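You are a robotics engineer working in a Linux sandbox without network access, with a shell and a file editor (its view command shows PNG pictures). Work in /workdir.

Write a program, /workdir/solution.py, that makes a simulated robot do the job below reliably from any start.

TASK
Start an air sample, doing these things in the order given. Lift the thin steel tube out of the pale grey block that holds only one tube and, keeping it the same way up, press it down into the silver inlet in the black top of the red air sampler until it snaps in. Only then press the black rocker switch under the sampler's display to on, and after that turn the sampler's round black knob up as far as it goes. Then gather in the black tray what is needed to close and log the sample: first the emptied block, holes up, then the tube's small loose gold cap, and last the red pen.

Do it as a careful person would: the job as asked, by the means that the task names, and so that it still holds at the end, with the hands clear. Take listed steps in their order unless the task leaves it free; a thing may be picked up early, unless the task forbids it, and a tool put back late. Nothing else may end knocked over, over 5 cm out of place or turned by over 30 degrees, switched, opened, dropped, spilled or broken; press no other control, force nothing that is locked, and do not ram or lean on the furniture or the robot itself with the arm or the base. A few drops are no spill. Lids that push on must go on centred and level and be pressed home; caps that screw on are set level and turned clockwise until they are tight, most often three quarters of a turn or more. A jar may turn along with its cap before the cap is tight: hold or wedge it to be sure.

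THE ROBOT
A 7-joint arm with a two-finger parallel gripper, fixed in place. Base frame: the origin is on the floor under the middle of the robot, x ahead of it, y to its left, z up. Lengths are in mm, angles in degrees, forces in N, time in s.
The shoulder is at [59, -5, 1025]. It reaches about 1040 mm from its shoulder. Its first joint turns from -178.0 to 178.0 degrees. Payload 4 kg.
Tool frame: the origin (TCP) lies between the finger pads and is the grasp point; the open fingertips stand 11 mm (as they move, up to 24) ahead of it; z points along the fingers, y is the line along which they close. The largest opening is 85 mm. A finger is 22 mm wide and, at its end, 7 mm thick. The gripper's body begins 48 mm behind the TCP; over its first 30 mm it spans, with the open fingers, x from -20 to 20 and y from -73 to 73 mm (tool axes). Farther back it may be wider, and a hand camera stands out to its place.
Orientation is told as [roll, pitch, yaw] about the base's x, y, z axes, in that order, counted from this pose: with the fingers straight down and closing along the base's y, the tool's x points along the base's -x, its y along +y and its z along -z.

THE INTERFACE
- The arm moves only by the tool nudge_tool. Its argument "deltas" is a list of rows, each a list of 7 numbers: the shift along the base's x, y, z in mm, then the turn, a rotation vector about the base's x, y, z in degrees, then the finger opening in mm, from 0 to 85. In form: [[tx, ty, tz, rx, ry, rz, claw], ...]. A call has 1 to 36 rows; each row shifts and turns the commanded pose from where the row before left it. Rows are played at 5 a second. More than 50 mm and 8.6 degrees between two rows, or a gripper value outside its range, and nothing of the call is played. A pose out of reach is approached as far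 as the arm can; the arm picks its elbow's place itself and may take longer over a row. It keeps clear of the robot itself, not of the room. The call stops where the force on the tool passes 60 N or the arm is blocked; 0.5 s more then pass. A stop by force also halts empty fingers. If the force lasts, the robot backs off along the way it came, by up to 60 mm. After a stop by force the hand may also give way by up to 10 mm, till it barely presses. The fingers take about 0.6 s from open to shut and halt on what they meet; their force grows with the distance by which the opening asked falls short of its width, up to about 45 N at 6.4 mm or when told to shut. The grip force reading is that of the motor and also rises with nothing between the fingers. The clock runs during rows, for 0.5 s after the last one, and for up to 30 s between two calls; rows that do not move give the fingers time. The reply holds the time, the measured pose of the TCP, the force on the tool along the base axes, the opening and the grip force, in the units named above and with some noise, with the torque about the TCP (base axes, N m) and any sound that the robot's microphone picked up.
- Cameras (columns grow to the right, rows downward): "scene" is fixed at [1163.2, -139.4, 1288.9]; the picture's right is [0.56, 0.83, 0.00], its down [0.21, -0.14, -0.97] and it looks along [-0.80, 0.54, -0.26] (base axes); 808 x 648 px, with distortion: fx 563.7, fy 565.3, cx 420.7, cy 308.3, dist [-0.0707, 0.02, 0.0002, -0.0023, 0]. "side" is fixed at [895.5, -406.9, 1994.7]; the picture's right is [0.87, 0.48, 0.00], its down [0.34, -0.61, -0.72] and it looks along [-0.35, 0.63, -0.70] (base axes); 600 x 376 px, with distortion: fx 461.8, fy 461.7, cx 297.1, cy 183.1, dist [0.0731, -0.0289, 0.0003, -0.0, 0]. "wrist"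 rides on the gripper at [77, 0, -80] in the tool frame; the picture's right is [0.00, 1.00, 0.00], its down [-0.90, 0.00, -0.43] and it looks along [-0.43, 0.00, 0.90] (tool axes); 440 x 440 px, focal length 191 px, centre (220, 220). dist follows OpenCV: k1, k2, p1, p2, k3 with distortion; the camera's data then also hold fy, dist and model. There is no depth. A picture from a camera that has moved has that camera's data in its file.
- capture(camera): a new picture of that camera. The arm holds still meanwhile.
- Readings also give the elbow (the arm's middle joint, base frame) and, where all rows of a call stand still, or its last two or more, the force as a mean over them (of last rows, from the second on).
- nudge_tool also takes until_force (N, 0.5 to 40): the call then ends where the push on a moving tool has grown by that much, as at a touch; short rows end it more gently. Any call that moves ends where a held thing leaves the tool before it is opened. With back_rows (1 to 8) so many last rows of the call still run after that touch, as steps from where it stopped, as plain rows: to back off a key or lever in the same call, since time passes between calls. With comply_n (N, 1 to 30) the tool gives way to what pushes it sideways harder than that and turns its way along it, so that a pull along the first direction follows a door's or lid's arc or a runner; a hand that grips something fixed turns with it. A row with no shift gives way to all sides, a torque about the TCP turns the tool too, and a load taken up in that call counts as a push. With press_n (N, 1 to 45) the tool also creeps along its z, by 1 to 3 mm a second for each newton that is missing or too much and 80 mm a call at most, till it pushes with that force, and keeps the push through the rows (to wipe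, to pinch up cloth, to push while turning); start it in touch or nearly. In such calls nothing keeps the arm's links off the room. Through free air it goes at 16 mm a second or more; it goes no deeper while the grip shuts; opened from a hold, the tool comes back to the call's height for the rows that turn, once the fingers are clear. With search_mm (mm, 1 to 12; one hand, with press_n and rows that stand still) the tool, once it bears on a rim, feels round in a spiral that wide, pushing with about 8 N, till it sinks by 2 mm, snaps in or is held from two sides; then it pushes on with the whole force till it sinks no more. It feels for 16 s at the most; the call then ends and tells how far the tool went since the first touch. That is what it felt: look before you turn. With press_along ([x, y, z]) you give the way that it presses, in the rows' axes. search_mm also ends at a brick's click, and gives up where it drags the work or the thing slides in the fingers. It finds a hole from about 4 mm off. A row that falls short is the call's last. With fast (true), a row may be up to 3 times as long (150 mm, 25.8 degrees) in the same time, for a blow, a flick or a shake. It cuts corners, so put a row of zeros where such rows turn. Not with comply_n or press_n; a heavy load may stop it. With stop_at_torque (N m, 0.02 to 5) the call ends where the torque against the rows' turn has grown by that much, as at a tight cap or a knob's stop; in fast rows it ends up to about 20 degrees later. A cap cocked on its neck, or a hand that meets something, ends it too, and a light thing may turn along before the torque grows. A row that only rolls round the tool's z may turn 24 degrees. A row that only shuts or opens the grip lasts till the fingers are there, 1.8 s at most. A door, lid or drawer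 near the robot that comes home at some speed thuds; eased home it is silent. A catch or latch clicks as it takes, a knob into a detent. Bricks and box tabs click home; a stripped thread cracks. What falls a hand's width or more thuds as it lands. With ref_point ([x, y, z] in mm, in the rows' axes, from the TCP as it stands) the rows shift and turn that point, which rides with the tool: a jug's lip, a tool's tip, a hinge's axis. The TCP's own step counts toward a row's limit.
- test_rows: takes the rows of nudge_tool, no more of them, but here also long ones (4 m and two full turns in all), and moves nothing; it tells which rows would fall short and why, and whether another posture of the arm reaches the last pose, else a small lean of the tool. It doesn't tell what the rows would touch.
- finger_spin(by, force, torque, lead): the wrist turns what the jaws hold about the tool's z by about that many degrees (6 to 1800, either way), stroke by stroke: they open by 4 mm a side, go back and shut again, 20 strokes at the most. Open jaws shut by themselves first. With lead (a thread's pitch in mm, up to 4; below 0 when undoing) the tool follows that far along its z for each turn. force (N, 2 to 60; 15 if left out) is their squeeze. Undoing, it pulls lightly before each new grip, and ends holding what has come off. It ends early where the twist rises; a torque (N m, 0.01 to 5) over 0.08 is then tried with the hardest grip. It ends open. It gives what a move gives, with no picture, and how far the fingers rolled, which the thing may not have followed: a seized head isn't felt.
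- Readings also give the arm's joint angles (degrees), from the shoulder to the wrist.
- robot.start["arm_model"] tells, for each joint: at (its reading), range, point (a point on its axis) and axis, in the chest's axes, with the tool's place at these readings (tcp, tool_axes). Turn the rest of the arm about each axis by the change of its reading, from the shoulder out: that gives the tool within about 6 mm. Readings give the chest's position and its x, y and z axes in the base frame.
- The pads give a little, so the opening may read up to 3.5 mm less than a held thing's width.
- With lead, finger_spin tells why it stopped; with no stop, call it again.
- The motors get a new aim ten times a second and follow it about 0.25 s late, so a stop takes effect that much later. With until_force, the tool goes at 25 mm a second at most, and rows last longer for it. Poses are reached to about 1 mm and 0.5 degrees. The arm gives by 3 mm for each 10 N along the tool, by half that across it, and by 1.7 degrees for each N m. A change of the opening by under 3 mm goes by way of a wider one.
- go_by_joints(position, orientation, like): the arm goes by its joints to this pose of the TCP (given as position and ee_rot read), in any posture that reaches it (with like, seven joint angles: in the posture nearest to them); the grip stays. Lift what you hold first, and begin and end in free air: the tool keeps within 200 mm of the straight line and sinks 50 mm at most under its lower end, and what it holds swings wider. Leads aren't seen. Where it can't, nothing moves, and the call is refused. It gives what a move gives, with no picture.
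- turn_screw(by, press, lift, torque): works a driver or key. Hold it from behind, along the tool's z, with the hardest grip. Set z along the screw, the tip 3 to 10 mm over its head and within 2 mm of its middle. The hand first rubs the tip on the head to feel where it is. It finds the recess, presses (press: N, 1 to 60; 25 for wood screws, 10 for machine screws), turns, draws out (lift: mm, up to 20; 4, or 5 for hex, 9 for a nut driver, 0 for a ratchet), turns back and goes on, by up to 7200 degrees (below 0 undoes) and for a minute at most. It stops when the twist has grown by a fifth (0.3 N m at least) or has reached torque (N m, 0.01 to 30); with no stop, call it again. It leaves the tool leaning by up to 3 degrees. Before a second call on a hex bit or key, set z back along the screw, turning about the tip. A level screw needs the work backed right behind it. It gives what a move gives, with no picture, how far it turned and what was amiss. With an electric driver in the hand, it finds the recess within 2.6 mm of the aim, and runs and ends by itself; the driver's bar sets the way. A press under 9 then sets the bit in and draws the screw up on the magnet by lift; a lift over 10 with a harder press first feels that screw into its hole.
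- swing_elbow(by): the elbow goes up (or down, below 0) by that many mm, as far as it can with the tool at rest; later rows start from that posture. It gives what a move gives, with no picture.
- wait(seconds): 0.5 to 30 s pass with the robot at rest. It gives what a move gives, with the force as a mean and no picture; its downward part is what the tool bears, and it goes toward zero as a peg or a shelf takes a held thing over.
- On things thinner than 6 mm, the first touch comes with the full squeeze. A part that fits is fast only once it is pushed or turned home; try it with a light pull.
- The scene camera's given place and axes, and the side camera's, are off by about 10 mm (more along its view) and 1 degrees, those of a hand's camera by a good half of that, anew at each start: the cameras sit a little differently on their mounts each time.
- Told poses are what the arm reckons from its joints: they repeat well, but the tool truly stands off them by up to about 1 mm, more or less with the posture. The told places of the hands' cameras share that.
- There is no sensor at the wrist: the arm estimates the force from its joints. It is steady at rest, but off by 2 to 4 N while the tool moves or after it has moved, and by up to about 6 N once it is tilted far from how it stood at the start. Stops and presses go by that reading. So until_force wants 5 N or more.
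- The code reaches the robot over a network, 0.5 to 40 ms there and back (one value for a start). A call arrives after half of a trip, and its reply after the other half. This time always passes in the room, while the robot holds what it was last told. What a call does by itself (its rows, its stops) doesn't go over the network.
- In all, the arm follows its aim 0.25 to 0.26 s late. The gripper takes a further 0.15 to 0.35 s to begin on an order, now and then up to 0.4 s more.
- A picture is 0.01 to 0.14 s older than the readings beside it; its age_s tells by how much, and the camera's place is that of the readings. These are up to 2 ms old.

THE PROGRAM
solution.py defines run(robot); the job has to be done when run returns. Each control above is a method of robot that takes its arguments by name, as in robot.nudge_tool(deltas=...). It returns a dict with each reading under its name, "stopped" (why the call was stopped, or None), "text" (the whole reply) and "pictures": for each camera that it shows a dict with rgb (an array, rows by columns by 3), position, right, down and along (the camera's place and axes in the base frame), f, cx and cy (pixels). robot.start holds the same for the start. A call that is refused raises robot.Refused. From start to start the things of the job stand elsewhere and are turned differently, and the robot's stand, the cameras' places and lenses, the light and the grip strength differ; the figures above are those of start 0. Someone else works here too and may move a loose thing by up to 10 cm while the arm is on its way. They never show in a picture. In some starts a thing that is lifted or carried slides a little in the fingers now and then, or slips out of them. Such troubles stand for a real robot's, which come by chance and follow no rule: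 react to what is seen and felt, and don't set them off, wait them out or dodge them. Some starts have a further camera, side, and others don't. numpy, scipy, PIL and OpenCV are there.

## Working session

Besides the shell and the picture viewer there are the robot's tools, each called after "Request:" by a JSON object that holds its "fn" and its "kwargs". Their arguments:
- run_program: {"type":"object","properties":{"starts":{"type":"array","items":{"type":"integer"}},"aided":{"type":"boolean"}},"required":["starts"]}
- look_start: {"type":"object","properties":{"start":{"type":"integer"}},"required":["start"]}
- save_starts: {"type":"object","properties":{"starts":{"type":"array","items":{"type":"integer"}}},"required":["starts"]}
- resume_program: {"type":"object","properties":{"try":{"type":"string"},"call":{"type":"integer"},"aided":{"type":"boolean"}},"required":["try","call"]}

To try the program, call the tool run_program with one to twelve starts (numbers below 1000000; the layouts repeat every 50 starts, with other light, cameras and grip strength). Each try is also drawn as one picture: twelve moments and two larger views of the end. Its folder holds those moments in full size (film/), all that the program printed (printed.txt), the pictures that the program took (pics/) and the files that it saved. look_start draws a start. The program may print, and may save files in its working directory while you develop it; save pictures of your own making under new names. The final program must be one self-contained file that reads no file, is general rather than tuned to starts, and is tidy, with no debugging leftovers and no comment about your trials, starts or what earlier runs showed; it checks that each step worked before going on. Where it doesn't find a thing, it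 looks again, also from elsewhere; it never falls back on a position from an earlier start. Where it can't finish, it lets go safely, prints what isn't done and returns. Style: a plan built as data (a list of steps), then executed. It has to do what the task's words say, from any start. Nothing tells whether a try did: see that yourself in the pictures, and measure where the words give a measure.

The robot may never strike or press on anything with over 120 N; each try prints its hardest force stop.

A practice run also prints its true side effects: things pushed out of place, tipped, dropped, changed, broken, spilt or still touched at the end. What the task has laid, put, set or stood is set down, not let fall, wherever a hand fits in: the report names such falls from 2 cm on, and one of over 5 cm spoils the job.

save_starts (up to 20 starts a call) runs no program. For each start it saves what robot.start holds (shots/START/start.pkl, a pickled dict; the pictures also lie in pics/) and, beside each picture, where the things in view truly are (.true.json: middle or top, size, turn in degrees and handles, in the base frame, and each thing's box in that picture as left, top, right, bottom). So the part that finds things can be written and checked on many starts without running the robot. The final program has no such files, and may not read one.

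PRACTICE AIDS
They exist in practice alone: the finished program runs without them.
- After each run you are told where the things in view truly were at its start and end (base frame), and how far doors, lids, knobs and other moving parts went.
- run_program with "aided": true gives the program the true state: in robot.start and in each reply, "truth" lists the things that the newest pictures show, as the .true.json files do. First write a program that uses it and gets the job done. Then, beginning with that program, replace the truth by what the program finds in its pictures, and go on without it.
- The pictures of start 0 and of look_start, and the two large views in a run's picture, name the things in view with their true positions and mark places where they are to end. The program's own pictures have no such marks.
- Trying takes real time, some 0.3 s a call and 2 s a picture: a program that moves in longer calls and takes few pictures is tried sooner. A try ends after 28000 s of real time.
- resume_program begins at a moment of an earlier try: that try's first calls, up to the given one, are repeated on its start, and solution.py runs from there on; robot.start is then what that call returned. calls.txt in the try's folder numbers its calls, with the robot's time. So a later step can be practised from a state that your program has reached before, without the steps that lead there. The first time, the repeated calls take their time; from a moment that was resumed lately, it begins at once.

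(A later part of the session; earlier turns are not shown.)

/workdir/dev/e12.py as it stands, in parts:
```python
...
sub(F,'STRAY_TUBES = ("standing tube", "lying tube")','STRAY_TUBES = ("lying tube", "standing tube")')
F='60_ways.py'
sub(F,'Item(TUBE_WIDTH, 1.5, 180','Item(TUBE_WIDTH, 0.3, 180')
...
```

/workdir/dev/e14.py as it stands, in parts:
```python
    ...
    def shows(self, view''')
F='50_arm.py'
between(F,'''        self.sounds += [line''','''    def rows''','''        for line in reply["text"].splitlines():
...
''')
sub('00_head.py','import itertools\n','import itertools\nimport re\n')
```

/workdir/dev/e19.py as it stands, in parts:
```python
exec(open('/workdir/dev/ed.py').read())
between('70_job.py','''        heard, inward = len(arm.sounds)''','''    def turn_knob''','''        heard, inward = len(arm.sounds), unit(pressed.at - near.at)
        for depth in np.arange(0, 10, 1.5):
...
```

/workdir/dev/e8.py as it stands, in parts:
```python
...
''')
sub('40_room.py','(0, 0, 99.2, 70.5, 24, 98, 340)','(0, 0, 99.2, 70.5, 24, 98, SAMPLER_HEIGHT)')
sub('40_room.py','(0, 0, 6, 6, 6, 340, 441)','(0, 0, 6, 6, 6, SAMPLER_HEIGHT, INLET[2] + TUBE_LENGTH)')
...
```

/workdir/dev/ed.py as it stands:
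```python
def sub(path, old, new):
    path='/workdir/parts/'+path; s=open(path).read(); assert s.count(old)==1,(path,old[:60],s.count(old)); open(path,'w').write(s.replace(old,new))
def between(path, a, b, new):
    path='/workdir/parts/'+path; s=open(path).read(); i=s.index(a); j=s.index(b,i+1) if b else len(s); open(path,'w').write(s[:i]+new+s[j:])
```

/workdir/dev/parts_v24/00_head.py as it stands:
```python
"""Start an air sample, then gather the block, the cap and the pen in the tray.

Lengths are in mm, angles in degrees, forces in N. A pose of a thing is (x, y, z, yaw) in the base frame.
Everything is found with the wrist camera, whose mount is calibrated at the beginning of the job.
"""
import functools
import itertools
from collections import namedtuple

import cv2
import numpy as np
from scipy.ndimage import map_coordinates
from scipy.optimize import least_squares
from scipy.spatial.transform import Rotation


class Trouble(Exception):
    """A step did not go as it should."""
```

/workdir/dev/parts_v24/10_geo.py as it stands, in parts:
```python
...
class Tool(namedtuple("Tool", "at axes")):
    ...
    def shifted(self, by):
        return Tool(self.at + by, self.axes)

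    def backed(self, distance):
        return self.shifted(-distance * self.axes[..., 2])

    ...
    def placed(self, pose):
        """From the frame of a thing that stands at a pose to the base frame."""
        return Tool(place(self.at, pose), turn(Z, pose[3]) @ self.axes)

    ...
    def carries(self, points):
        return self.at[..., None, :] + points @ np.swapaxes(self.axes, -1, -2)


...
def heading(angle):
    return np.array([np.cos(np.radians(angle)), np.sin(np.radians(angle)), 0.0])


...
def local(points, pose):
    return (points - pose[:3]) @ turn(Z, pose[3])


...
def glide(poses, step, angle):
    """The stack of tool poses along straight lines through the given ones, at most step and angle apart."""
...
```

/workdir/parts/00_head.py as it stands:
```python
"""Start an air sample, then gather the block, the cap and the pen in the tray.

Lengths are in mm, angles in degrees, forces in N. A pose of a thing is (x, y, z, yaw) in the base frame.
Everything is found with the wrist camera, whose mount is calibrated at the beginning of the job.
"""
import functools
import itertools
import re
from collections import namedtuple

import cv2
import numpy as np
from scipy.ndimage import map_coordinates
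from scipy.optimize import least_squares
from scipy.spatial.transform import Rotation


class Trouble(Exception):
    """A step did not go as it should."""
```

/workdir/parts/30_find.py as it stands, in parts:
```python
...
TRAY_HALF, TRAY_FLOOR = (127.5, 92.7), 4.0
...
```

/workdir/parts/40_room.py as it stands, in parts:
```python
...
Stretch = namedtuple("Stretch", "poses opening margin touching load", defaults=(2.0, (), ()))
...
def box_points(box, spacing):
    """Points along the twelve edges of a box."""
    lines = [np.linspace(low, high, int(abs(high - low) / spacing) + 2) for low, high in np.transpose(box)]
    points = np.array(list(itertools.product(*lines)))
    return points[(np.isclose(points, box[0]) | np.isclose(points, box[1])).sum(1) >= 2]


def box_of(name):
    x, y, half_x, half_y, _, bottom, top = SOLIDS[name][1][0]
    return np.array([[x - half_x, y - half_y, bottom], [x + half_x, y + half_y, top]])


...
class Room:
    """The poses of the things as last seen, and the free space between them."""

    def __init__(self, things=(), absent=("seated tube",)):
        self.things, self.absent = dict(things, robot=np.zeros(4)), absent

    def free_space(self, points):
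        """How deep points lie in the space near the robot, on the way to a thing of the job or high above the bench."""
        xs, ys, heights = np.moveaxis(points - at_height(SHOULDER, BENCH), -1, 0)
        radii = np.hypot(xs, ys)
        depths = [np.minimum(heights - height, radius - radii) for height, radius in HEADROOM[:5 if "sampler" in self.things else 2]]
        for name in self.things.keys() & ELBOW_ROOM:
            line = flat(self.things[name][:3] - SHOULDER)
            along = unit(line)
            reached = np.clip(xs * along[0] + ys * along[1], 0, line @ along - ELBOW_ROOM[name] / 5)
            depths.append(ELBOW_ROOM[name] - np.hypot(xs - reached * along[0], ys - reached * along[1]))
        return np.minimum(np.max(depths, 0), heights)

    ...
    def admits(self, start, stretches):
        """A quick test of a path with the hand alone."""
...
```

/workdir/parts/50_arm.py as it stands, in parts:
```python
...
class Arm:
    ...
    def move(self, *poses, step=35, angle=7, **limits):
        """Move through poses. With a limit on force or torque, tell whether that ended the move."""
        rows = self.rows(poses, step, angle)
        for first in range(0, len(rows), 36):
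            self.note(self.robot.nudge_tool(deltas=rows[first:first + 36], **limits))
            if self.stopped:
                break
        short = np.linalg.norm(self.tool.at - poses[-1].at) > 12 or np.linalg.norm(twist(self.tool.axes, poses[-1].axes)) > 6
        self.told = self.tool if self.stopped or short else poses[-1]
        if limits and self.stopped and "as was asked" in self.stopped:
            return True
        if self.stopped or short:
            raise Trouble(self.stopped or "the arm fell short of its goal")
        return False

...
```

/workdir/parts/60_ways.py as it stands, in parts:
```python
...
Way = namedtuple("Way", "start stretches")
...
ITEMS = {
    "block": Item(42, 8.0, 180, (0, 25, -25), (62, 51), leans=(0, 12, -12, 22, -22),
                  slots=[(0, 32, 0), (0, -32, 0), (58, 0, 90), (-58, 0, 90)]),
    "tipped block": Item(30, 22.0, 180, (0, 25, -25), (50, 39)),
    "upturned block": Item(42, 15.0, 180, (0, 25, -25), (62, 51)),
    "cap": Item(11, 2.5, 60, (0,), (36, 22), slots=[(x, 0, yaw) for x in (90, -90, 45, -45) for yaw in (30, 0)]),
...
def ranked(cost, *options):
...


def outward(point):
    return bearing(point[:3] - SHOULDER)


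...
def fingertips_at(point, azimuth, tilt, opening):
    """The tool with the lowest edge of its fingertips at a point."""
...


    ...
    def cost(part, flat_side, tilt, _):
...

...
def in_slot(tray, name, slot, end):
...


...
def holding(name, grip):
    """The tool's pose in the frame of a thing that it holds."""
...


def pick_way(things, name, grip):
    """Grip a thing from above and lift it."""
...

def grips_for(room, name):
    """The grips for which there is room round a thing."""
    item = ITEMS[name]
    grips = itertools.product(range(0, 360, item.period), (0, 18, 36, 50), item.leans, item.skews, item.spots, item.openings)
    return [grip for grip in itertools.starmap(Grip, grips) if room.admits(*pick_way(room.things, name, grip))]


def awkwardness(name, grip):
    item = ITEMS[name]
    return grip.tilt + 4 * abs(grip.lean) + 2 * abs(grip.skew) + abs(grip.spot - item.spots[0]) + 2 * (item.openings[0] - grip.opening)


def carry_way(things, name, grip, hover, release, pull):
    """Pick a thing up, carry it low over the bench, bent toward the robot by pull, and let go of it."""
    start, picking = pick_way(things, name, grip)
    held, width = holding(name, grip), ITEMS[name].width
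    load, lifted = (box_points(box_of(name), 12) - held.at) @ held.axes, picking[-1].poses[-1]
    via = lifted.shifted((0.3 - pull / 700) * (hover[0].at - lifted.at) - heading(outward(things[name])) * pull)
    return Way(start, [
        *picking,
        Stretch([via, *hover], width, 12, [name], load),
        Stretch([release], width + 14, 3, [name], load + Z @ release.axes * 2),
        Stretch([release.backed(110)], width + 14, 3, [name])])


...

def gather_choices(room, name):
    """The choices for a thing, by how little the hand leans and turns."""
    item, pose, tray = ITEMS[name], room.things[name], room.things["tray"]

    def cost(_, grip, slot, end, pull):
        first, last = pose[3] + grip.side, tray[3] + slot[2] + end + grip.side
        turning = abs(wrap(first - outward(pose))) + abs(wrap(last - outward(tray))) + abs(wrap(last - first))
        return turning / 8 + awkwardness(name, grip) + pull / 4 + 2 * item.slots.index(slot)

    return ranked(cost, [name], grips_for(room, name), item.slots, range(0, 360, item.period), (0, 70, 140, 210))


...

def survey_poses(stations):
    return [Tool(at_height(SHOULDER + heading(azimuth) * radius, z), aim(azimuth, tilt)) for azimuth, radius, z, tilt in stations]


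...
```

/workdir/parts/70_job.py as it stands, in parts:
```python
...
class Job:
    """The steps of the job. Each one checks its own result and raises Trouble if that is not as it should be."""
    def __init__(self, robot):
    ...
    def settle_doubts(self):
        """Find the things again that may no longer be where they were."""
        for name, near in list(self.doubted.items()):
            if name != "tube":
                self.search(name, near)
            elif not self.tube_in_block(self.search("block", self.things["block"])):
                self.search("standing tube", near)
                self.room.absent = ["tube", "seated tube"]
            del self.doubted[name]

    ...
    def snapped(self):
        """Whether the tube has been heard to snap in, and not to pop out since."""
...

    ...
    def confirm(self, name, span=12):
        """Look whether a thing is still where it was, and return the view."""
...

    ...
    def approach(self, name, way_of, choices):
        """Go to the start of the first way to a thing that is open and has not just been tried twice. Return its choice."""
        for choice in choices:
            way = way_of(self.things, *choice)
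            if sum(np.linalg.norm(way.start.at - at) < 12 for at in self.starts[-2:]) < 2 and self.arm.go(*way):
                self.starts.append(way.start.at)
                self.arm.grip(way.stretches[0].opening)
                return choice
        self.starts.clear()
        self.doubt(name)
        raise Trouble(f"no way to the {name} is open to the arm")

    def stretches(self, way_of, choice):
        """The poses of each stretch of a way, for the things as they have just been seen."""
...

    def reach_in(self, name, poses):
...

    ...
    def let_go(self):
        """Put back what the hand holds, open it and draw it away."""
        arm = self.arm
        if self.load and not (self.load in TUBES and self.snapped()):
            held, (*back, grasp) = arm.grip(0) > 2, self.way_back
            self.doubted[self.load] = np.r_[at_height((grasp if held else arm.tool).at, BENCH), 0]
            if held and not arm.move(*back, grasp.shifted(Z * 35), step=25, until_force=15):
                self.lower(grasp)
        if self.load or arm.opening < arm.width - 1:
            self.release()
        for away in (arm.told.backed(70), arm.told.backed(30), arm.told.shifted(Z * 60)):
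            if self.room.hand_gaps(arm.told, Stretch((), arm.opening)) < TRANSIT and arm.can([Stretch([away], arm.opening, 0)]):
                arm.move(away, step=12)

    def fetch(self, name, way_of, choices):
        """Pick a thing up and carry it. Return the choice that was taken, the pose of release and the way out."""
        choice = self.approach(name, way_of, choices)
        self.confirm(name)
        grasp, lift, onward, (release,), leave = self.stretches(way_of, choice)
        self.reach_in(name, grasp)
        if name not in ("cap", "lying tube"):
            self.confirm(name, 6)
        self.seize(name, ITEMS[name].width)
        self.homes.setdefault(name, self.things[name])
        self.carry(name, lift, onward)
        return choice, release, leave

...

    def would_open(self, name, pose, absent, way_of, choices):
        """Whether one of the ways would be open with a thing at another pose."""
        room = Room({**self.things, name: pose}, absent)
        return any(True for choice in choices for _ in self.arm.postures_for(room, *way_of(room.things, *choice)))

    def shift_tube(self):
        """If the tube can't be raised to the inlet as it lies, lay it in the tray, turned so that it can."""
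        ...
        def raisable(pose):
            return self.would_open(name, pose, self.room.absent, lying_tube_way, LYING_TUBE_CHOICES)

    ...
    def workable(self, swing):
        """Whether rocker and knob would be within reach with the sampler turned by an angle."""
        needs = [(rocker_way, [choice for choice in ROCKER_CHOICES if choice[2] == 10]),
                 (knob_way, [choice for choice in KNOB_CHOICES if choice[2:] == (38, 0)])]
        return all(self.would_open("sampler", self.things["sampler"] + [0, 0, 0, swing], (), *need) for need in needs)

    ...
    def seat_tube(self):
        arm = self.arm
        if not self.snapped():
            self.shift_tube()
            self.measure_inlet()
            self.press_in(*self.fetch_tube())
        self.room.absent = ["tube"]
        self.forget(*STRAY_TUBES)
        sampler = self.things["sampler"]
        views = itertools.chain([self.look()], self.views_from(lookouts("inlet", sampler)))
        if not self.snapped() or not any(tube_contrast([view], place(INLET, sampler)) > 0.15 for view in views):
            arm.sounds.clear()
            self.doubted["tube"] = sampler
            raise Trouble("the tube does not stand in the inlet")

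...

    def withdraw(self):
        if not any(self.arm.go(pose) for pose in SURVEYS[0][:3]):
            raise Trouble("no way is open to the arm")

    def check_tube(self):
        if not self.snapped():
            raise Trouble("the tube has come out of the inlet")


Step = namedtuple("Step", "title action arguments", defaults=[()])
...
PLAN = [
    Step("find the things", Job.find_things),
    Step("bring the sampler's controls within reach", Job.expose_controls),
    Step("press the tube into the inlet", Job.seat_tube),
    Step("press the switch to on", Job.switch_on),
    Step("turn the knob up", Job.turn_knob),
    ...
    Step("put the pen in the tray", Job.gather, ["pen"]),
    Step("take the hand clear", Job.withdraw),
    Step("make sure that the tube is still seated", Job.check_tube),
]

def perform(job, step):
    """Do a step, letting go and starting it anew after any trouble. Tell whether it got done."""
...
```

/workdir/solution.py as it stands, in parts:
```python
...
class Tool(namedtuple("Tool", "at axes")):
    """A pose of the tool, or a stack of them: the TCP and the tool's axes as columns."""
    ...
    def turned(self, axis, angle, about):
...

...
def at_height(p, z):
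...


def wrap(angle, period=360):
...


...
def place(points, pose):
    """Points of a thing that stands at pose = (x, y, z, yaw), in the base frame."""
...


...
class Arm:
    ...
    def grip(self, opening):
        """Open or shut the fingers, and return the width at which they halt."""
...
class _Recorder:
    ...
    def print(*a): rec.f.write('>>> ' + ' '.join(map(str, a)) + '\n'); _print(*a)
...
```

```bash
cd /workdir; cp -r parts dev/parts_v32; cat > dev/e20.py <<'E'
exec(open('/workdir/dev/ed.py').read())
# a guarded move that is held up counts as a touch
sub('50_arm.py','''        """Move through poses. With a limit on force or torque, tell whether that ended the move."""''',
 '''        """Move through poses. With a limit on force, tell whether something held the hand up."""''')
sub('50_arm.py','''        if limits and self.stopped and "as was asked" in self.stopped:''','''        if limits and ("as was asked" in self.stopped if self.stopped else short):''')
# the seated tube is always kept clear of
sub('40_room.py','''    def __init__(self, things=(), absent=("seated tube",)):''','''    def __init__(self, things=(), absent=()):''')
sub('70_job.py','''self.room.absent = ["tube", "seated tube"]''','''self.room.absent = ["tube"]''')
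sub('70_job.py','''    def would_open(self, name, pose, absent, way_of, choices):''','''    def would_open(self, name, pose, way_of, choices):''')
sub('70_job.py','''room = Room({**self.things, name: pose}, absent)''','''room = Room({**self.things, name: pose}, self.room.absent)''')
sub('70_job.py','''pose, self.room.absent, lying_tube_way''','''pose, lying_tube_way''')
sub('70_job.py','''swing], (), *need)''','''swing], *need)''')
sub('70_job.py','''        arm = self.arm
        if not self.snapped():
            self.shift_tube()''','''        arm = self.arm
        if "snap" not in arm.sounds:
            self.shift_tube()''')
sub('70_job.py','''    def check_tube(self):
        if not self.snapped():
            raise Trouble("the tube has come out of the inlet")
''','')
sub('70_job.py','''    def withdraw(self):''','''    def keep_tube_seated(self):
        if not self.snapped():
            self.seat_tube()

    def withdraw(self):''')
sub('70_job.py','''            raise Trouble("no way is open to the arm")

''','''            raise Trouble("no way is open to the arm")
''')
sub('70_job.py','''    Step("take the hand clear", Job.withdraw),
    Step("make sure that the tube is still seated", Job.check_tube),
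''','''    Step("make sure that the tube is still seated", Job.keep_tube_seated),
    Step("take the hand clear", Job.withdraw),
''')
# low carry
between('60_ways.py','def carry_way(','def gather_choices','''def carry_way(things, name, grip, hover, release, pull, dip=0):
    """Pick a thing up, carry it, bent toward the robot by pull and lower by dip away from the tray, and let go of it."""
    start, (reach, lift) = pick_way(things, name, grip)
    held, width = holding(name, grip), ITEMS[name].width
    load, lifted = (box_points(box_of(name), 12) - held.at) @ held.axes, lift.poses[-1]
    via = lifted.shifted((0.3 - pull / 700) * (hover[0].at - lifted.at) - heading(outward(things[name])) * pull)
    path = glide([lifted, via, hover[0]], 29, 6.9)
    beside_tray = (np.abs(local(path.carries(load), things["tray"])[..., :2]) - TRAY_HALF).max(-1).min(-1)
    lifted, *onward = map(Tool, path.at - np.outer(np.clip(beside_tray - 35, 0, dip), Z), path.axes)
    return Way(start, [
        reach,
        lift._replace(poses=[lifted]),
        Stretch([*onward, *hover[1:]], width, 12, [name], load),
        Stretch([release], width + 14, 3, [name], load + Z @ release.axes * 2),
        Stretch([release.backed(110)], width + 14, 3, [name])])


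def gather_way(things, name, grip, slot, end, pull, dip):
    release = holding(name, grip).placed(in_slot(things["tray"], name, slot, end))
    return carry_way(things, name, grip, [release.shifted(Z * 70)], release, pull, dip)


''')
sub('60_ways.py','''    def cost(_, grip, slot, end, pull):''','''    def cost(_, grip, slot, end, pull, dip):''')
sub('60_ways.py','''pull / 4 + 2 * item.slots.index(slot)
''','''pull / 4 + 2 * item.slots.index(slot) - dip / 3
''')
sub('60_ways.py','''range(0, 360, item.period), (0, 70, 140, 210))''','''range(0, 360, item.period), (0, 70, 140, 210), (44, 0))''')
E
python dev/e20.py; cat dev/mock.py | head -60
```

```text
exec(open('/workdir/dev/t12.py').read().split('if __name__')[0])
class Mock:
    """kinematic stand-in for the robot"""
    class Refused(Exception): pass
    def __init__(s,i):
        s.start=pickle.load(open(f'/workdir/shots/{i}/start.pkl','rb')); s.ch=Chain(s.start); s.q=np.array(s.start['joint angles'],float); s.log=[]
    def rep(s):
        t=s.ch.forward(s.q)[0]
        return {'position':t.at,'ee_rot':Rotation.from_matrix(t.axes@FINGERS_DOWN).as_euler('xyz',degrees=True),'joint angles':s.q,'width':85,'stopped':None,'text':''}
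    def nudge_tool(s,deltas,**k):
        for r in deltas:
            t=s.ch.forward(s.q)[0]; n=Tool(t.at+r[:3],turn(np.array(r[3:6]),1)@t.axes)
            p=s.ch.follow(s.q,glide([t,n],14,4),3)
            if p is None: break
            s.q=p[-1]
        return s.rep()
    def test_rows(s,deltas): return {'text':''}
    def go_by_joints(s,position,orientation,like): s.q=np.array(like); s.log.append('J'); return s.rep()
def world(i):
    T=lay.layout(i); th={n:true_pose(T,n) for n in ('sampler','block','cap','pen','tray')}
    th['pen'][:3]-=heading(th['pen'][3])*21.6
    th['tube']=np.r_[place(TUBE_FOOT,th['block']),0]; th['inlet']=th['sampler'].copy()
    return th
def setup(i):
    r=Mock(i); room=Room(world(i)); arm=Arm(r,room); r.q=next(arm.chain.postures(Tool(np.array([460,50,1280.]),aim(5,58)))); arm.note(r.rep()); arm.told=arm.tool
    return r,room,arm
def first(arm,way_of,choices,run=True):
    t=time.time(); arm.robot.log.clear()
    for k,c in enumerate(choices):
        w=way_of(arm.room.things,*c); arm.opening=w.stretches[0].opening
        if arm.go(*w):
            for st in w.stretches: arm.move(*st.poses)
            return w,f'{k}:{c} {"".join(arm.robot.log)} {time.time()-t:.1f}s'.replace(', ',',')
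    return None,f'NONE {time.time()-t:.0f}s'
def why(room,way):
    start=way.start; out=[f'start e{ease(start):.2f} g{room.hand_gaps(start,way.stretches[0]._replace(touching=())):.1f}']
    for st in way.stretches:
        p=glide([start,*st.poses],20,8); start=st.poses[-1]; g=room.hand_gaps(p,st); k=g.argmin(); t=Tool(p.at[k],p.axes[k])
        parts=[n for n in SOLIDS if n not in st.touching and room.hand_gaps(t,st._replace(touching=[*st.touching,n]))>g[k]+.01]
        out.append(f'e{ease(p).min():.2f} g{g.min():.1f}{parts}{"" if roomy(g,st.margin) else "!"}')
    return ' | '.join(out)
```

```bash
cd /workdir; cat > dev/e21.py <<'E'
exec(open('/workdir/dev/ed.py').read())
sub('00_head.py','''    """A step did not go as it should."""
''','''    """A step did not go as it should."""


class NoWay(Trouble):
    """The arm can't get at a thing."""
''')
between('60_ways.py','def grips_for(','def awkwardness','''def grips_for(room, name, worst=np.inf):
    """The grips, up to some awkwardness, for which there is room round a thing."""
    item = ITEMS[name]
    options = itertools.product(range(0, 360, item.period), (0, 18, 36, 50), item.leans, item.skews, item.spots, item.openings)
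    grips = [grip for grip in itertools.starmap(Grip, options) if awkwardness(name, grip) <= worst]
    return [grip for grip in grips if room.admits(*pick_way(room.things, name, grip))]


''')
sub('60_ways.py','''def survey_poses(''','''def drag_way(things, name, shift, side, tilt, lean):
    """Rest the shut fingertips on top of a thing and draw it along."""
    top, pose = Z * box_of(name)[1, 2], things[name]
    touch = fingertips_at(top - heading(side) * 11 * (tilt == 0), side, tilt, 0).turned(heading(side), lean, top).placed(pose)
    load = (place(box_points(box_of(name), 5) + 3 * Z, pose) - touch.at) @ touch.axes
    return Way(touch.backed(105), [
        Stretch([touch], 0, 0.5, [name]),
        Stretch([touch.shifted(shift)], 0, 0.5, [name], load),
        Stretch([touch.shifted(shift).backed(60)], 0, 0.5, [name])])


def drag_choices(room, name):
    """The choices that draw a thing to where there is room for an easy grip."""
    pose = room.things[name]
    shifts = [heading(outward(pose) + aside) * length for length in (35, 70) for aside in (0, 45, -45, 90, -90, 135, -135, 180)]
    hands = ranked(lambda side, tilt, lean: tilt + 2 * abs(lean) + abs(wrap(pose[3] + side - outward(pose))) / 8,
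                   range(0, 360, 90), (0, 18, 36), (0, 20, -20, 35, -35))
    return ((name, shift, *hand) for shift in shifts if grips_for(room.having(name, pose + [*shift, 0]), name, 18) for hand in hands)


def survey_poses(''')
sub('40_room.py','''    def free_space(self''','''    def having(self, name, pose):
        """The room as it would be with a thing at another pose."""
        return Room({**self.things, name: pose}, self.absent)

    def free_space(self''')
sub('70_job.py','''room = Room({**self.things, name: pose}, self.room.absent)''','''room = self.room.having(name, pose)''')
sub('70_job.py','''raise Trouble(f"no way to the {name} is open to the arm")''','''raise NoWay(f"no way to the {name} is open to the arm")''')
sub('70_job.py','''    def fetch(self, name, way_of, choices):
        """Pick a thing up and carry it. Return the choice that was taken, the pose of release and the way out."""
        choice = self.approach(name, way_of, choices)
''','''    def drag(self, name):
        """Draw a thing away from what keeps the fingers from it."""
        arm = self.arm
        choice = self.approach(name, drag_way, drag_choices(self.room, name))
        self.confirm(name)
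        (touch,), (drawn,), leave = self.stretches(drag_way, choice)
        self.reach_in(name, [touch.backed(10)])
        arm.move(touch.shifted(-Z * 8), step=1, until_force=5)
        arm.move(Tool(at_height(drawn.at, arm.tool.at[2] - 1.5), drawn.axes), step=4)
        arm.move(*leave, step=12)

    def fetch(self, name, way_of, choices):
        """Pick a thing up and carry it. Return the choice that was taken, the pose of release and the way out."""
        try:
            choice = self.approach(name, way_of, choices)
        except NoWay:
            self.drag(name)
            raise
''')
E
python dev/e21.py
cat > dev/x5.py <<'E'


def _run(robot):
    job = Job(robot); job.mount = np.array(MOUNT); job.things.update(THINGS); job.room.absent = ["tube"]
    job.arm.sounds.append("snap"); job.arm.opening = job.arm.width
    job.homes.update(block=THINGS["block"], sampler=THINGS["sampler"]); job.doubted["block"] = np.array([510, 115, 852, 0.])
    for step in PLAN[6:]:
        if not perform(job, step): return print("Not done", step.title)
    print("done")
E
dev/mk.sh dev/x5.py 032_start102 "put the block"; tail -2 solution.py | cut -c1-300; sed -n 117,122p runs/032_start102/calls.txt | cut -c1-120
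```

```text
MOUNT = [-1.304192297022823, -1.1922677774602128, -4.475654323959969, -0.10516311349094916, -0.24079512089096805, 0.1840907439456841]
THINGS = {"sampler": np.array([480.2, 662.7, 852.7, 20.3]), "tray": np.array([557.2, 82.6, 852.0, 138.1]), "block": np.array([55.1, 701.2, 852.0, 213.6]), "cap": np.array([226.7, 481.4, 852.0, 1.2]), "pen": np.array([329.9, 456.4, 852.0, 319.0])}
117 220.4 s nudge_tool
118 221.3 s nudge_tool
119 222.6 s nudge_tool
120 222.6 s test_rows
121 224.2 s nudge_tool
122 225.2 s wait
```

Request:
{"fn": "resume_program", "kwargs": {"try": "032_start102", "call": 119}}

```text
start 102: the program ran to its end; ended at 362 s after 78 calls; force stops 0; side effects: none; picture: runs/033_start102/film.png
truly, at the start (base frame, mm): air sampler middle [475.0, 678.0, 1025.0], turned 20.0 degrees; sampler switch middle [460.0, 575.0, 1026.0], turned to -11.0 degrees (shut -11.0, open 11.0); flow knob middle [545.0, 604.0, 1026.0], turned to -0.0 degrees (shut 0.0, open 180.0); tube block middle [55.0, 700.0, 867.0], turned -146.0 degrees; black tray top [558.0, 83.0, 854.0], turned 138.0 degrees; tube cap middle [226.0, 481.0, 858.0], turned -45.0 degrees; pen middle [344.0, 441.0, 857.0], turned -39.0 degrees; black tray middle [558.0, 83.0, 877.0], turned 138.0 degrees
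truly, at the end (base frame, mm): air sampler middle [475.0, 678.0, 1025.0], turned 20.0 degrees; sampler switch middle [460.0, 575.0, 1027.0], turned to 11.0 degrees (shut -11.0, open 11.0); flow knob middle [545.0, 604.0, 1026.0], turned to 180.0 degrees (shut 0.0, open 180.0); tube block middle [516.0, 120.0, 871.0], turned -132.0 degrees; black tray top [560.0, 81.0, 854.0], turned 138.0 degrees; tube cap middle [627.0, 20.0, 862.0], turned -30.0 degrees; pen middle [570.0, 74.0, 861.0], turned -132.0 degrees
truly, parts that move: sampler switch turns from -11 (shut) to 11 (open) degrees: -11 at the start, -11 to 11 on the way, 11 at the end; flow knob turns from 0 (shut) to 180 (open) degrees: -0 at the start, -0 to 180 on the way, 180 at the end; sample drawer slides from 0 (shut) to 360 (open) mm: 0 at the start, 0 to 0 on the way, 0 at the end; record drawer slides from 0 (shut) to 360 (open) mm: 0 at the start, 0 to 0 on the way, 0 at the end; lab balance tare button slides from 0 (shut) to 2 (open) mm: -0 at the start, -0 to -0 on the way, -0 at the end; lab balance side door slides from 0 (shut) to 108 (open) mm: 0 at the start, 0 to 0 on the way, 0 at the end; safety drawer slides from 0 (shut) to 360 (open) mm: 0 at the start, 0 to 0 on the way, 0 at the end
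put the block in the tray: no way to the block is open to the arm
done
```

```bash
cd /workdir && ls && cat build.sh && ./build.sh && wc -l parts/*.py solution.py && ls runs 2>/dev/null | tail -5; ls -d */ | head -80
```

```text
build.sh
dev
parts
pics
runs
shots
solution.py
start0
#!/bin/bash
cd /workdir; cat parts/[0-9]*.py > solution.py
[ "$1" = final ] || cat dev/devtail.py >> solution.py
python -m pyflakes solution.py 2>/dev/null; python -c "import ast;ast.parse(open('solution.py').read())"; wc -l solution.py
1652 solution.py
    25 parts/00_head.py
   123 parts/10_geo.py
   165 parts/20_cam.py
   215 parts/30_find.py
   140 parts/40_room.py
   195 parts/50_arm.py
   285 parts/60_ways.py
   466 parts/70_job.py
  1652 solution.py
  3266 total
032_start109
032_start110
032_start111
032_start87
033_start102
dev/
parts/
pics/
runs/
shots/
start0/
```

```bash
cd /workdir && cat parts/70_job.py
```

```text
# ---------------------------------------------------------------- the job

BENCH_MIDDLE, BENCH_SPAN = np.array([400.0, 220.0, BENCH]), 680
# The heights of the things on top of which a small thing may come to rest.
PERCHES = {"block": 30.0, "sampler": SAMPLER_HEIGHT}
# How the tube is tried until it snaps in, in case it sits askew in the hand: (shift along the fingers, across them, lean).
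INLET_TRIES = [(0, 0, 0), (-3.5, 0, 0), (3.5, 0, 0), (0, 0, 8), (0, 0, -8), *itertools.product((2, -2), (3.3, -3.3), [0]),
               *[(sign * along, 0, sign * lean) for along, lean in ((7, 0), (4.5, 8), (-4.5, 8), (9, 8), (13, 12), (17, 15)) for sign in (1, -1)]]


class Job:
    """The steps of the job. Each one checks its own result and raises Trouble if that is not as it should be."""

    def __init__(self, robot):
        self.robot, self.room = robot, Room()
        self.things, self.arm = self.room.things, Arm(robot, self.room)
        self.mount = None
        self.homes = {}  # where things stood before the hand moved them
        self.doubted = {}  # things that have to be found anew, with the place round which to look
        self.starts = []  # where the ways began that the hand has taken
        self.load, self.way_back = None, []  # what the hand carries, and the poses that lead back to its place

    # Seeing

    def look(self):
        self.arm.note(self.robot.wait(seconds=0.5))
        picture = self.robot.capture(camera="wrist")["pictures"]["wrist"]
        return View(picture, self.arm.width, np.zeros(6) if self.mount is None else self.mount)

    def views_from(self, poses):
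        return (self.look() for pose in poses if self.arm.go(pose))

    def sight(self, views, name, near, span):
        """Note where the views show a thing, and tell whether they do. Once lifted, it may lie any way up, or on another."""
        guises, places = [name], [(near, span)]
        if name in STRAY_TUBES or name in BLOCKS and "block" in self.homes:
            guises = BLOCKS if name in BLOCKS else STRAY_TUBES
        if name in STRAY_TUBES or name in self.homes.keys() & {"cap", "pen"}:
            places += [(self.things[other][:3] + Z * height, 100) for other, height in PERCHES.items() if other in self.things]
        for (centre, radius), guise in itertools.product(places, guises):
            pose = spot(views, guise, centre, radius, self.things.get("tray"))
            if pose is not None:
                self.forget(*guises)
                self.things[guise] = pose
                return True
        return False

    def forget(self, *names):
        for name in names:
            self.things.pop(name, None)

    def survey(self, names):
        """Look over the whole bench for things, and from further places for those that do not show."""
        views = []
        for poses in SURVEYS:
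            views += self.views_from(poses)
            if len(views) > 2:
                self.mount = calibrate(views) if self.mount is None else self.mount
                names = [name for name in names if not self.sight(views, name, BENCH_MIDDLE, BENCH_SPAN)]
            if not names:
                return views
        raise Trouble("not found: " + ", ".join(names))

    def search(self, name, near):
        """Find a thing anew, round a place or else anywhere on the bench. Return the views of it."""
        views = []
        for view in self.views_from(lookouts(name, near) + lookouts("inlet", self.things["sampler"]) * (name in STRAY_TUBES)):
            views.append(view)
            if len(views) > 1 and self.sight(views[-3:], name, near, 160):
                return views
        return self.survey([name])

    def doubt(self, *names):
        self.doubted.update({name: self.things[name] for name in names})

    def settle_doubts(self):
        """Find the things again that may no longer be where they were."""
        for name, near in list(self.doubted.items()):
            if name != "tube":
                self.search(name, near)
            elif not self.tube_in_block(self.search("block", self.things["block"])):
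                self.search("standing tube", near)
                self.room.absent = ["tube"]
            del self.doubted[name]

    def tube_in_block(self, views):
        return tube_contrast(views, place(TUBE_FOOT, self.things["block"])) > 0.15

    def snapped(self):
        """Whether the tube has been heard to snap in, and not to pop out since."""
        return [sound for sound in self.arm.sounds if sound in ("snap", "pop")][-1:] == ["snap"]

    def shows(self, view, name, span):
        """Whether a close view shows a thing within span of where it should be; its pose is then renewed."""
        last = self.things[name]
        pose = spot([view], name, last, span, self.things["tray"])
        if pose is None or np.linalg.norm(pose[:2] - last[:2]) > 1.5 * span:
            return False
        pose[3] = last[3] + wrap(pose[3] - last[3], SHAPES[name].period)
        if abs(pose[3] - last[3]) > 30 or name == "pen" and nib_evidence([view], pose) < -0.4:
            return False
        self.things[name] = pose
        return True

    def confirm(self, name, span=12):
        """Look whether a thing is still where it was, and return the view."""
        view = self.look()
        if not self.shows(view, name, span):
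            self.doubt(name)
            raise Trouble(f"the {name} is not where it was")
        return view

    def confirm_face(self):
        last = self.things["sampler"]
        pose, share, matched = fit([self.look()], SHAPES["face"], last, level_known=False)
        if share < SHAPES["face"].share or matched < 7 or np.abs(pose - last).max() > 8:
            self.doubt("sampler")
            raise Trouble("the sampler is not where it was")
        self.things["sampler"] = (pose + last) / 2

    def measure_inlet(self):
        views, sampler = [], self.things["sampler"]
        for view in self.views_from(lookouts("inlet", sampler)):
            views.append(view)
            inlet = spot(views, "inlet", sampler, 14) if len(views) > 1 else None
            if inlet is not None:
                self.things["sampler"] = np.r_[inlet[:3], sampler[3]]
                return
        self.doubt("sampler")
        raise Trouble("the inlet is not where it was")

    # Handling

    def approach(self, name, way_of, choices):
        """Go to the start of the first way to a thing that is open and has not just been tried twice. Return its choice."""
        for choice in choices:
            way = way_of(self.things, *choice)
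            if sum(np.linalg.norm(way.start.at - at) < 12 for at in self.starts[-2:]) < 2 and self.arm.go(*way):
                self.starts.append(way.start.at)
                self.arm.grip(way.stretches[0].opening)
                return choice
        self.starts.clear()
        self.doubt(name)
        raise NoWay(f"no way to the {name} is open to the arm")

    def stretches(self, way_of, choice):
        """The poses of each stretch of a way, for the things as they have just been seen."""
        stretches = way_of(self.things, *choice).stretches
        if not self.arm.can(stretches):
            raise Trouble("the way is no longer open")
        return [stretch.poses for stretch in stretches]

    def reach_in(self, name, poses):
        if self.arm.move(*poses, step=5, until_force=9):
            self.doubt(name)
            raise Trouble("the hand met something")
        if name == "lying tube":  # so thin that the fingertips have to rest on the surface
            self.arm.grip(12)
            self.arm.move(poses[-1].shifted(-Z * 6), step=1, until_force=5)

    def seize(self, name, width, opening=0):
        if abs(self.arm.grip(opening) - width) > 4.5:
            self.doubt(name)
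            raise Trouble(f"the fingers halted at {self.arm.width:.0f} mm, not at {width:.0f}")

    def carry(self, name, lift, onward):
        """Lift what the hand holds and take it through further poses, noting the way back."""
        self.load = name
        for poses, step in ((lift, 10), (onward, 30)):
            self.way_back[:0] = [*poses[-2::-1], self.arm.told]
            self.arm.move(*poses, step=step)
            if self.arm.width < 2:
                raise Trouble(f"the {name} slipped out")
        self.way_back.insert(0, self.arm.told)

    def release(self):
        self.load, self.way_back = None, []
        self.arm.grip(self.arm.width + 14)

    def lower(self, pose):
        """Lower what the hand holds, and tell whether it has come to rest."""
        return self.arm.move(pose.shifted(-Z * 20), step=2.5, until_force=6)

    def let_go(self):
        """Put back what the hand holds, open it and draw it away."""
        arm = self.arm
        if self.load and not (self.load in TUBES and self.snapped()):
            held, (*back, grasp) = arm.grip(0) > 2, self.way_back
            self.doubted[self.load] = np.r_[at_height((grasp if held else arm.tool).at, BENCH), 0]
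            if held and not arm.move(*back, grasp.shifted(Z * 35), step=25, until_force=15):
                self.lower(grasp)
        if self.load or arm.opening < arm.width - 1:
            self.release()
        for away in (arm.told.backed(70), arm.told.backed(30), arm.told.shifted(Z * 60)):
            if self.room.hand_gaps(arm.told, Stretch((), arm.opening)) < TRANSIT and arm.can([Stretch([away], arm.opening, 0)]):
                arm.move(away, step=12)

    def drag(self, name):
        """Draw a thing away from what keeps the fingers from it."""
        arm = self.arm
        choice = self.approach(name, drag_way, drag_choices(self.room, name))
        self.confirm(name)
        (touch,), (drawn,), leave = self.stretches(drag_way, choice)
        self.reach_in(name, [touch.backed(10)])
        arm.move(touch.shifted(-Z * 8), step=1, until_force=5)
        arm.move(Tool(at_height(drawn.at, arm.tool.at[2] - 1.5), drawn.axes), step=4)
        arm.move(*leave, step=12)

    def fetch(self, name, way_of, choices):
        """Pick a thing up and carry it. Return the choice that was taken, the pose of release and the way out."""
        try:
            choice = self.approach(name, way_of, choices)
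        except NoWay:
            self.drag(name)
            raise
        self.confirm(name)
        grasp, lift, onward, (release,), leave = self.stretches(way_of, choice)
        self.reach_in(name, grasp)
        if name not in ("cap", "lying tube"):
            self.confirm(name, 6)
        self.seize(name, ITEMS[name].width)
        self.homes.setdefault(name, self.things[name])
        self.carry(name, lift, onward)
        return choice, release, leave

    def fetch_tube(self):
        """Take the tube from its block, or from where it has fallen, to the inlet. Return the seat and the way out."""
        name = next(name for name in (*STRAY_TUBES, "block") if name in self.things)
        way_of, choices = (lying_tube_way, LYING_TUBE_CHOICES) if name == "lying tube" else (tube_way, TUBE_CHOICES)
        choice = self.approach(name, way_of, choices)
        view = self.confirm(name)
        if name == "block" and not self.tube_in_block([view]):
            self.doubted["tube"] = self.things["block"]
            raise Trouble("the tube is not in the block")
        grasp, lift, onward, (seat,), leave = self.stretches(way_of, choice)
        self.reach_in(name, grasp)
        self.seize(name, TUBE_WIDTH)
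        self.carry("tube" if name == "block" else name, lift, onward)
        return seat, leave

    def press_in(self, seat, leave):
        """Press the held tube down, on and round the inlet's middle, until it snaps in; then leave it."""
        arm, inlet, aside = self.arm, place(INLET, self.things["sampler"]), seat.axes[:, 1]
        for along, across, lean in INLET_TRIES:
            goal = seat.turned(aside, lean, inlet).shifted(np.cross(aside, -Z) * along + aside * across)
            height = np.clip(arm.told.at[2], seat.at[2], seat.at[2] + 18) + 12
            if not self.snapped():
                arm.move(*[Tool(at_height(tool.at, height), tool.axes) for tool in (arm.told, goal)])
                arm.move(goal.shifted(-Z * 14), step=1.5, until_force=7)
        if not self.snapped():
            raise Trouble("the tube did not snap in")
        self.release()
        arm.move(*leave, step=15)

    def in_tray(self, name):
        return name in self.things and lies_in(self.things["tray"], name, self.things[name])

    def lay_in_tray(self, name, choices):
        arm = self.arm
        gathered = ["tray", *filter(self.in_tray, ITEMS)]
        choice, release, leave = self.fetch(name, gather_way, choices)
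        if arm.move(release.shifted(Z * 24), step=5, until_force=8):
            self.doubt(*gathered)
            raise Trouble(f"the {name} met something above the tray")
        if not self.lower(release):
            raise Trouble(f"the {name} found nothing to rest on")
        self.release()
        self.things[name] = in_slot(self.things["tray"], name, *choice[2:4])
        arm.move(*leave, step=15)
        view = self.look()
        _, share, matched = fit([view], SHAPES["tray"], self.things["tray"])
        if share < 0.5 or matched < 10:
            self.doubt(*gathered)
        if not self.shows(view, name, 25):
            self.doubt(name)
        self.settle_doubts()
        if not self.in_tray(name):
            raise Trouble(f"the {name} is not in the tray")

    def would_open(self, name, pose, way_of, choices):
        """Whether one of the ways would be open with a thing at another pose."""
        room = self.room.having(name, pose)
        return any(True for choice in choices for _ in self.arm.postures_for(room, *way_of(room.things, *choice)))

    def shift_tube(self):
        """If the tube can't be raised to the inlet as it lies, lay it in the tray, turned so that it can."""
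        name = "lying tube"

        def raisable(pose):
            return self.would_open(name, pose, lying_tube_way, LYING_TUBE_CHOICES)

        if name in self.things and not raisable(self.things[name]):
            places = [slot for slot in itertools.product(ITEMS[name].slots, (0, 180)) if raisable(in_slot(self.things["tray"], name, *slot))]
            self.lay_in_tray(name, [choice for choice in gather_choices(self.room, name) if choice[2:4] in places])

    def right_block(self):
        """If the block has tumbled, roll it a quarter turn at a time until its holes are up."""
        for name in ("upturned block", "tipped block"):
            if name in self.things:
                _, release, leave = self.fetch(name, roll_way, roll_choices(self.room, name, self.homes["block"]))
                self.arm.move(release, step=3, until_force=6)
                self.doubted["block"] = self.homes["block"]
                self.release()
                self.arm.move(*leave, step=8)
                self.settle_doubts()
        if "block" not in self.things:
            raise Trouble("the block does not lie holes up")

    def workable(self, swing):
        """Whether rocker and knob would be within reach with the sampler turned by an angle."""
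        needs = [(rocker_way, [choice for choice in ROCKER_CHOICES if choice[2] == 10]),
                 (knob_way, [choice for choice in KNOB_CHOICES if choice[2:] == (38, 0)])]
        return all(self.would_open("sampler", self.things["sampler"] + [0, 0, 0, swing], *need) for need in needs)

    def turn_sampler(self, yaw):
        """Turn the sampler on the spot, by the nut of its inlet."""
        arm = self.arm
        for _ in range(6):
            self.search("sampler", self.things["sampler"])
            swing = wrap(yaw - self.things["sampler"][3])
            if abs(swing) < 10:
                return
            choice = self.approach("sampler", nut_way, nut_choices(self.things["sampler"], swing, self.homes["sampler"]))
            (over, grasp), walk, leave = self.stretches(nut_way, choice)
            self.reach_in("sampler", [over])
            arm.move(grasp.shifted(-Z * 7), step=1.5, until_force=6)
            level = Z * (arm.tool.at[2] + 0.7 - grasp.at[2])
            arm.move(grasp.shifted(level))
            self.seize("sampler", NUT_WIDTH, NUT_WIDTH - 7.5)
            self.things["sampler"] = self.things["sampler"] + [0, 0, 0, choice[0]]
            arm.move(*[pose.shifted(level) for pose in walk], step=3, angle=2.5)
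            arm.grip(36)
            arm.move(*leave, step=10)
        raise Trouble("the sampler does not turn")

    # The steps

    def find_things(self):
        tool = self.arm.told
        if self.mount is None:
            self.arm.move(Tool(at_height(SHOULDER + heading(outward(tool.at)) * 310, 1140), tool.axes))
        self.survey([name for name in ("sampler", "tray", "block", "cap", "pen") if name not in self.things])
        self.homes["sampler"] = self.things["sampler"]
        self.arm.grip(40)

    def expose_controls(self):
        swings = (swing for swing in sorted(range(-120, 121, 12), key=abs) if self.workable(swing - 6) and self.workable(swing + 6))
        swing = next(swings, None)
        if swing is None:
            raise Trouble("the sampler's controls are out of reach")
        if swing:
            self.turn_sampler(self.things["sampler"][3] + swing + 15 * np.sign(swing))

    def seat_tube(self):
        arm = self.arm
        if "snap" not in arm.sounds:
            self.shift_tube()
            self.measure_inlet()
            self.press_in(*self.fetch_tube())
        self.room.absent = ["tube"]
        self.forget(*STRAY_TUBES)
        sampler = self.things["sampler"]
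        views = itertools.chain([self.look()], self.views_from(lookouts("inlet", sampler)))
        if not self.snapped() or not any(tube_contrast([view], place(INLET, sampler)) > 0.15 for view in views):
            arm.sounds.clear()
            self.doubted["tube"] = sampler
            raise Trouble("the tube does not stand in the inlet")

    def switch_on(self):
        arm = self.arm
        choice = self.approach("sampler", rocker_way, ROCKER_CHOICES)
        self.confirm_face()
        start, ((near,), (pressed,), _) = arm.told, self.stretches(rocker_way, choice)
        self.reach_in("sampler", [near])
        heard, inward = len(arm.sounds), unit(pressed.at - near.at)
        for depth in np.arange(0, 10, 1.5):
            if arm.move(pressed.shifted(inward * depth), step=1.5, until_force=9) or "click" in arm.sounds[heard:]:
                break
        clicked = "click" in arm.sounds[heard:]  # a click on the way back is that of the rocker falling back to off
        arm.move(near, start, step=12)
        if not clicked:
            raise Trouble("the switch did not click over")

    def turn_knob(self):
        arm = self.arm
        choice = self.approach("sampler", knob_way, KNOB_CHOICES)
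        self.confirm_face()
        start, (azimuth, tilt, stroke, _) = arm.told, choice
        way_in, _ = self.stretches(knob_way, choice)
        self.reach_in("sampler", way_in)
        expected = -np.inf
        for _ in range(14):
            pointer = pointer_angle(self.look(), self.things["sampler"])
            if pointer is None:
                raise Trouble("the knob's pointer does not show")
            if KNOB_TRAVEL - 8 < pointer < expected - 5:
                arm.move(*way_in[-2::-1], start, step=12)
                return
            angle = min(stroke, max(KNOB_TRAVEL - pointer, 0) + 12)
            arc = [knob_grip(self.things, azimuth - part, tilt) for part in np.linspace(0, angle, int(angle / 5) + 2)]
            self.seize("sampler", KNOB_WIDTH, KNOB_WIDTH - 3)
            arm.move(*arc[1:], angle=5.1)
            arm.grip(48)
            arm.move(*arc[-2::-1], angle=5.1)
            expected = pointer + angle
        raise Trouble("the knob did not reach its stop")

    def restore_sampler(self):
        if abs(wrap(self.things["sampler"][3] - self.homes["sampler"][3])) > 10:
            self.turn_sampler(self.homes["sampler"][3])

    def gather(self, name):
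        self.right_block()
        self.lay_in_tray(name, gather_choices(self.room, name))

    def keep_tube_seated(self):
        if not self.snapped():
            self.seat_tube()

    def withdraw(self):
        if not any(self.arm.go(pose) for pose in SURVEYS[0][:3]):
            raise Trouble("no way is open to the arm")


Step = namedtuple("Step", "title action arguments", defaults=[()])
ATTEMPTS = 12
PLAN = [
    Step("find the things", Job.find_things),
    Step("bring the sampler's controls within reach", Job.expose_controls),
    Step("press the tube into the inlet", Job.seat_tube),
    Step("press the switch to on", Job.switch_on),
    Step("turn the knob up", Job.turn_knob),
    Step("turn the sampler back as it stood", Job.restore_sampler),
    Step("put the block in the tray", Job.gather, ["block"]),
    Step("put the cap in the tray", Job.gather, ["cap"]),
    Step("put the pen in the tray", Job.gather, ["pen"]),
    Step("make sure that the tube is still seated", Job.keep_tube_seated),
    Step("take the hand clear", Job.withdraw),
]


def perform(job, step):
    """Do a step, letting go and starting it anew after any trouble. Tell whether it got done."""
    for _ in range(ATTEMPTS):
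        try:
            job.settle_doubts()
            step.action(job, *step.arguments)
            return True
        except (Trouble, job.robot.Refused) as trouble:
            print(f"{step.title}: {trouble}")
        for _ in range(3):
            try:
                job.let_go()
                break
            except (Trouble, job.robot.Refused) as trouble:
                print(f"letting go: {trouble}")
    return False


def run(robot):
    job = Job(robot)
    for number, step in enumerate(PLAN):
        if not perform(job, step):
            print("Not done: " + "; ".join(left.title for left in PLAN[number:]))
            return
    print("The job is done.")
```

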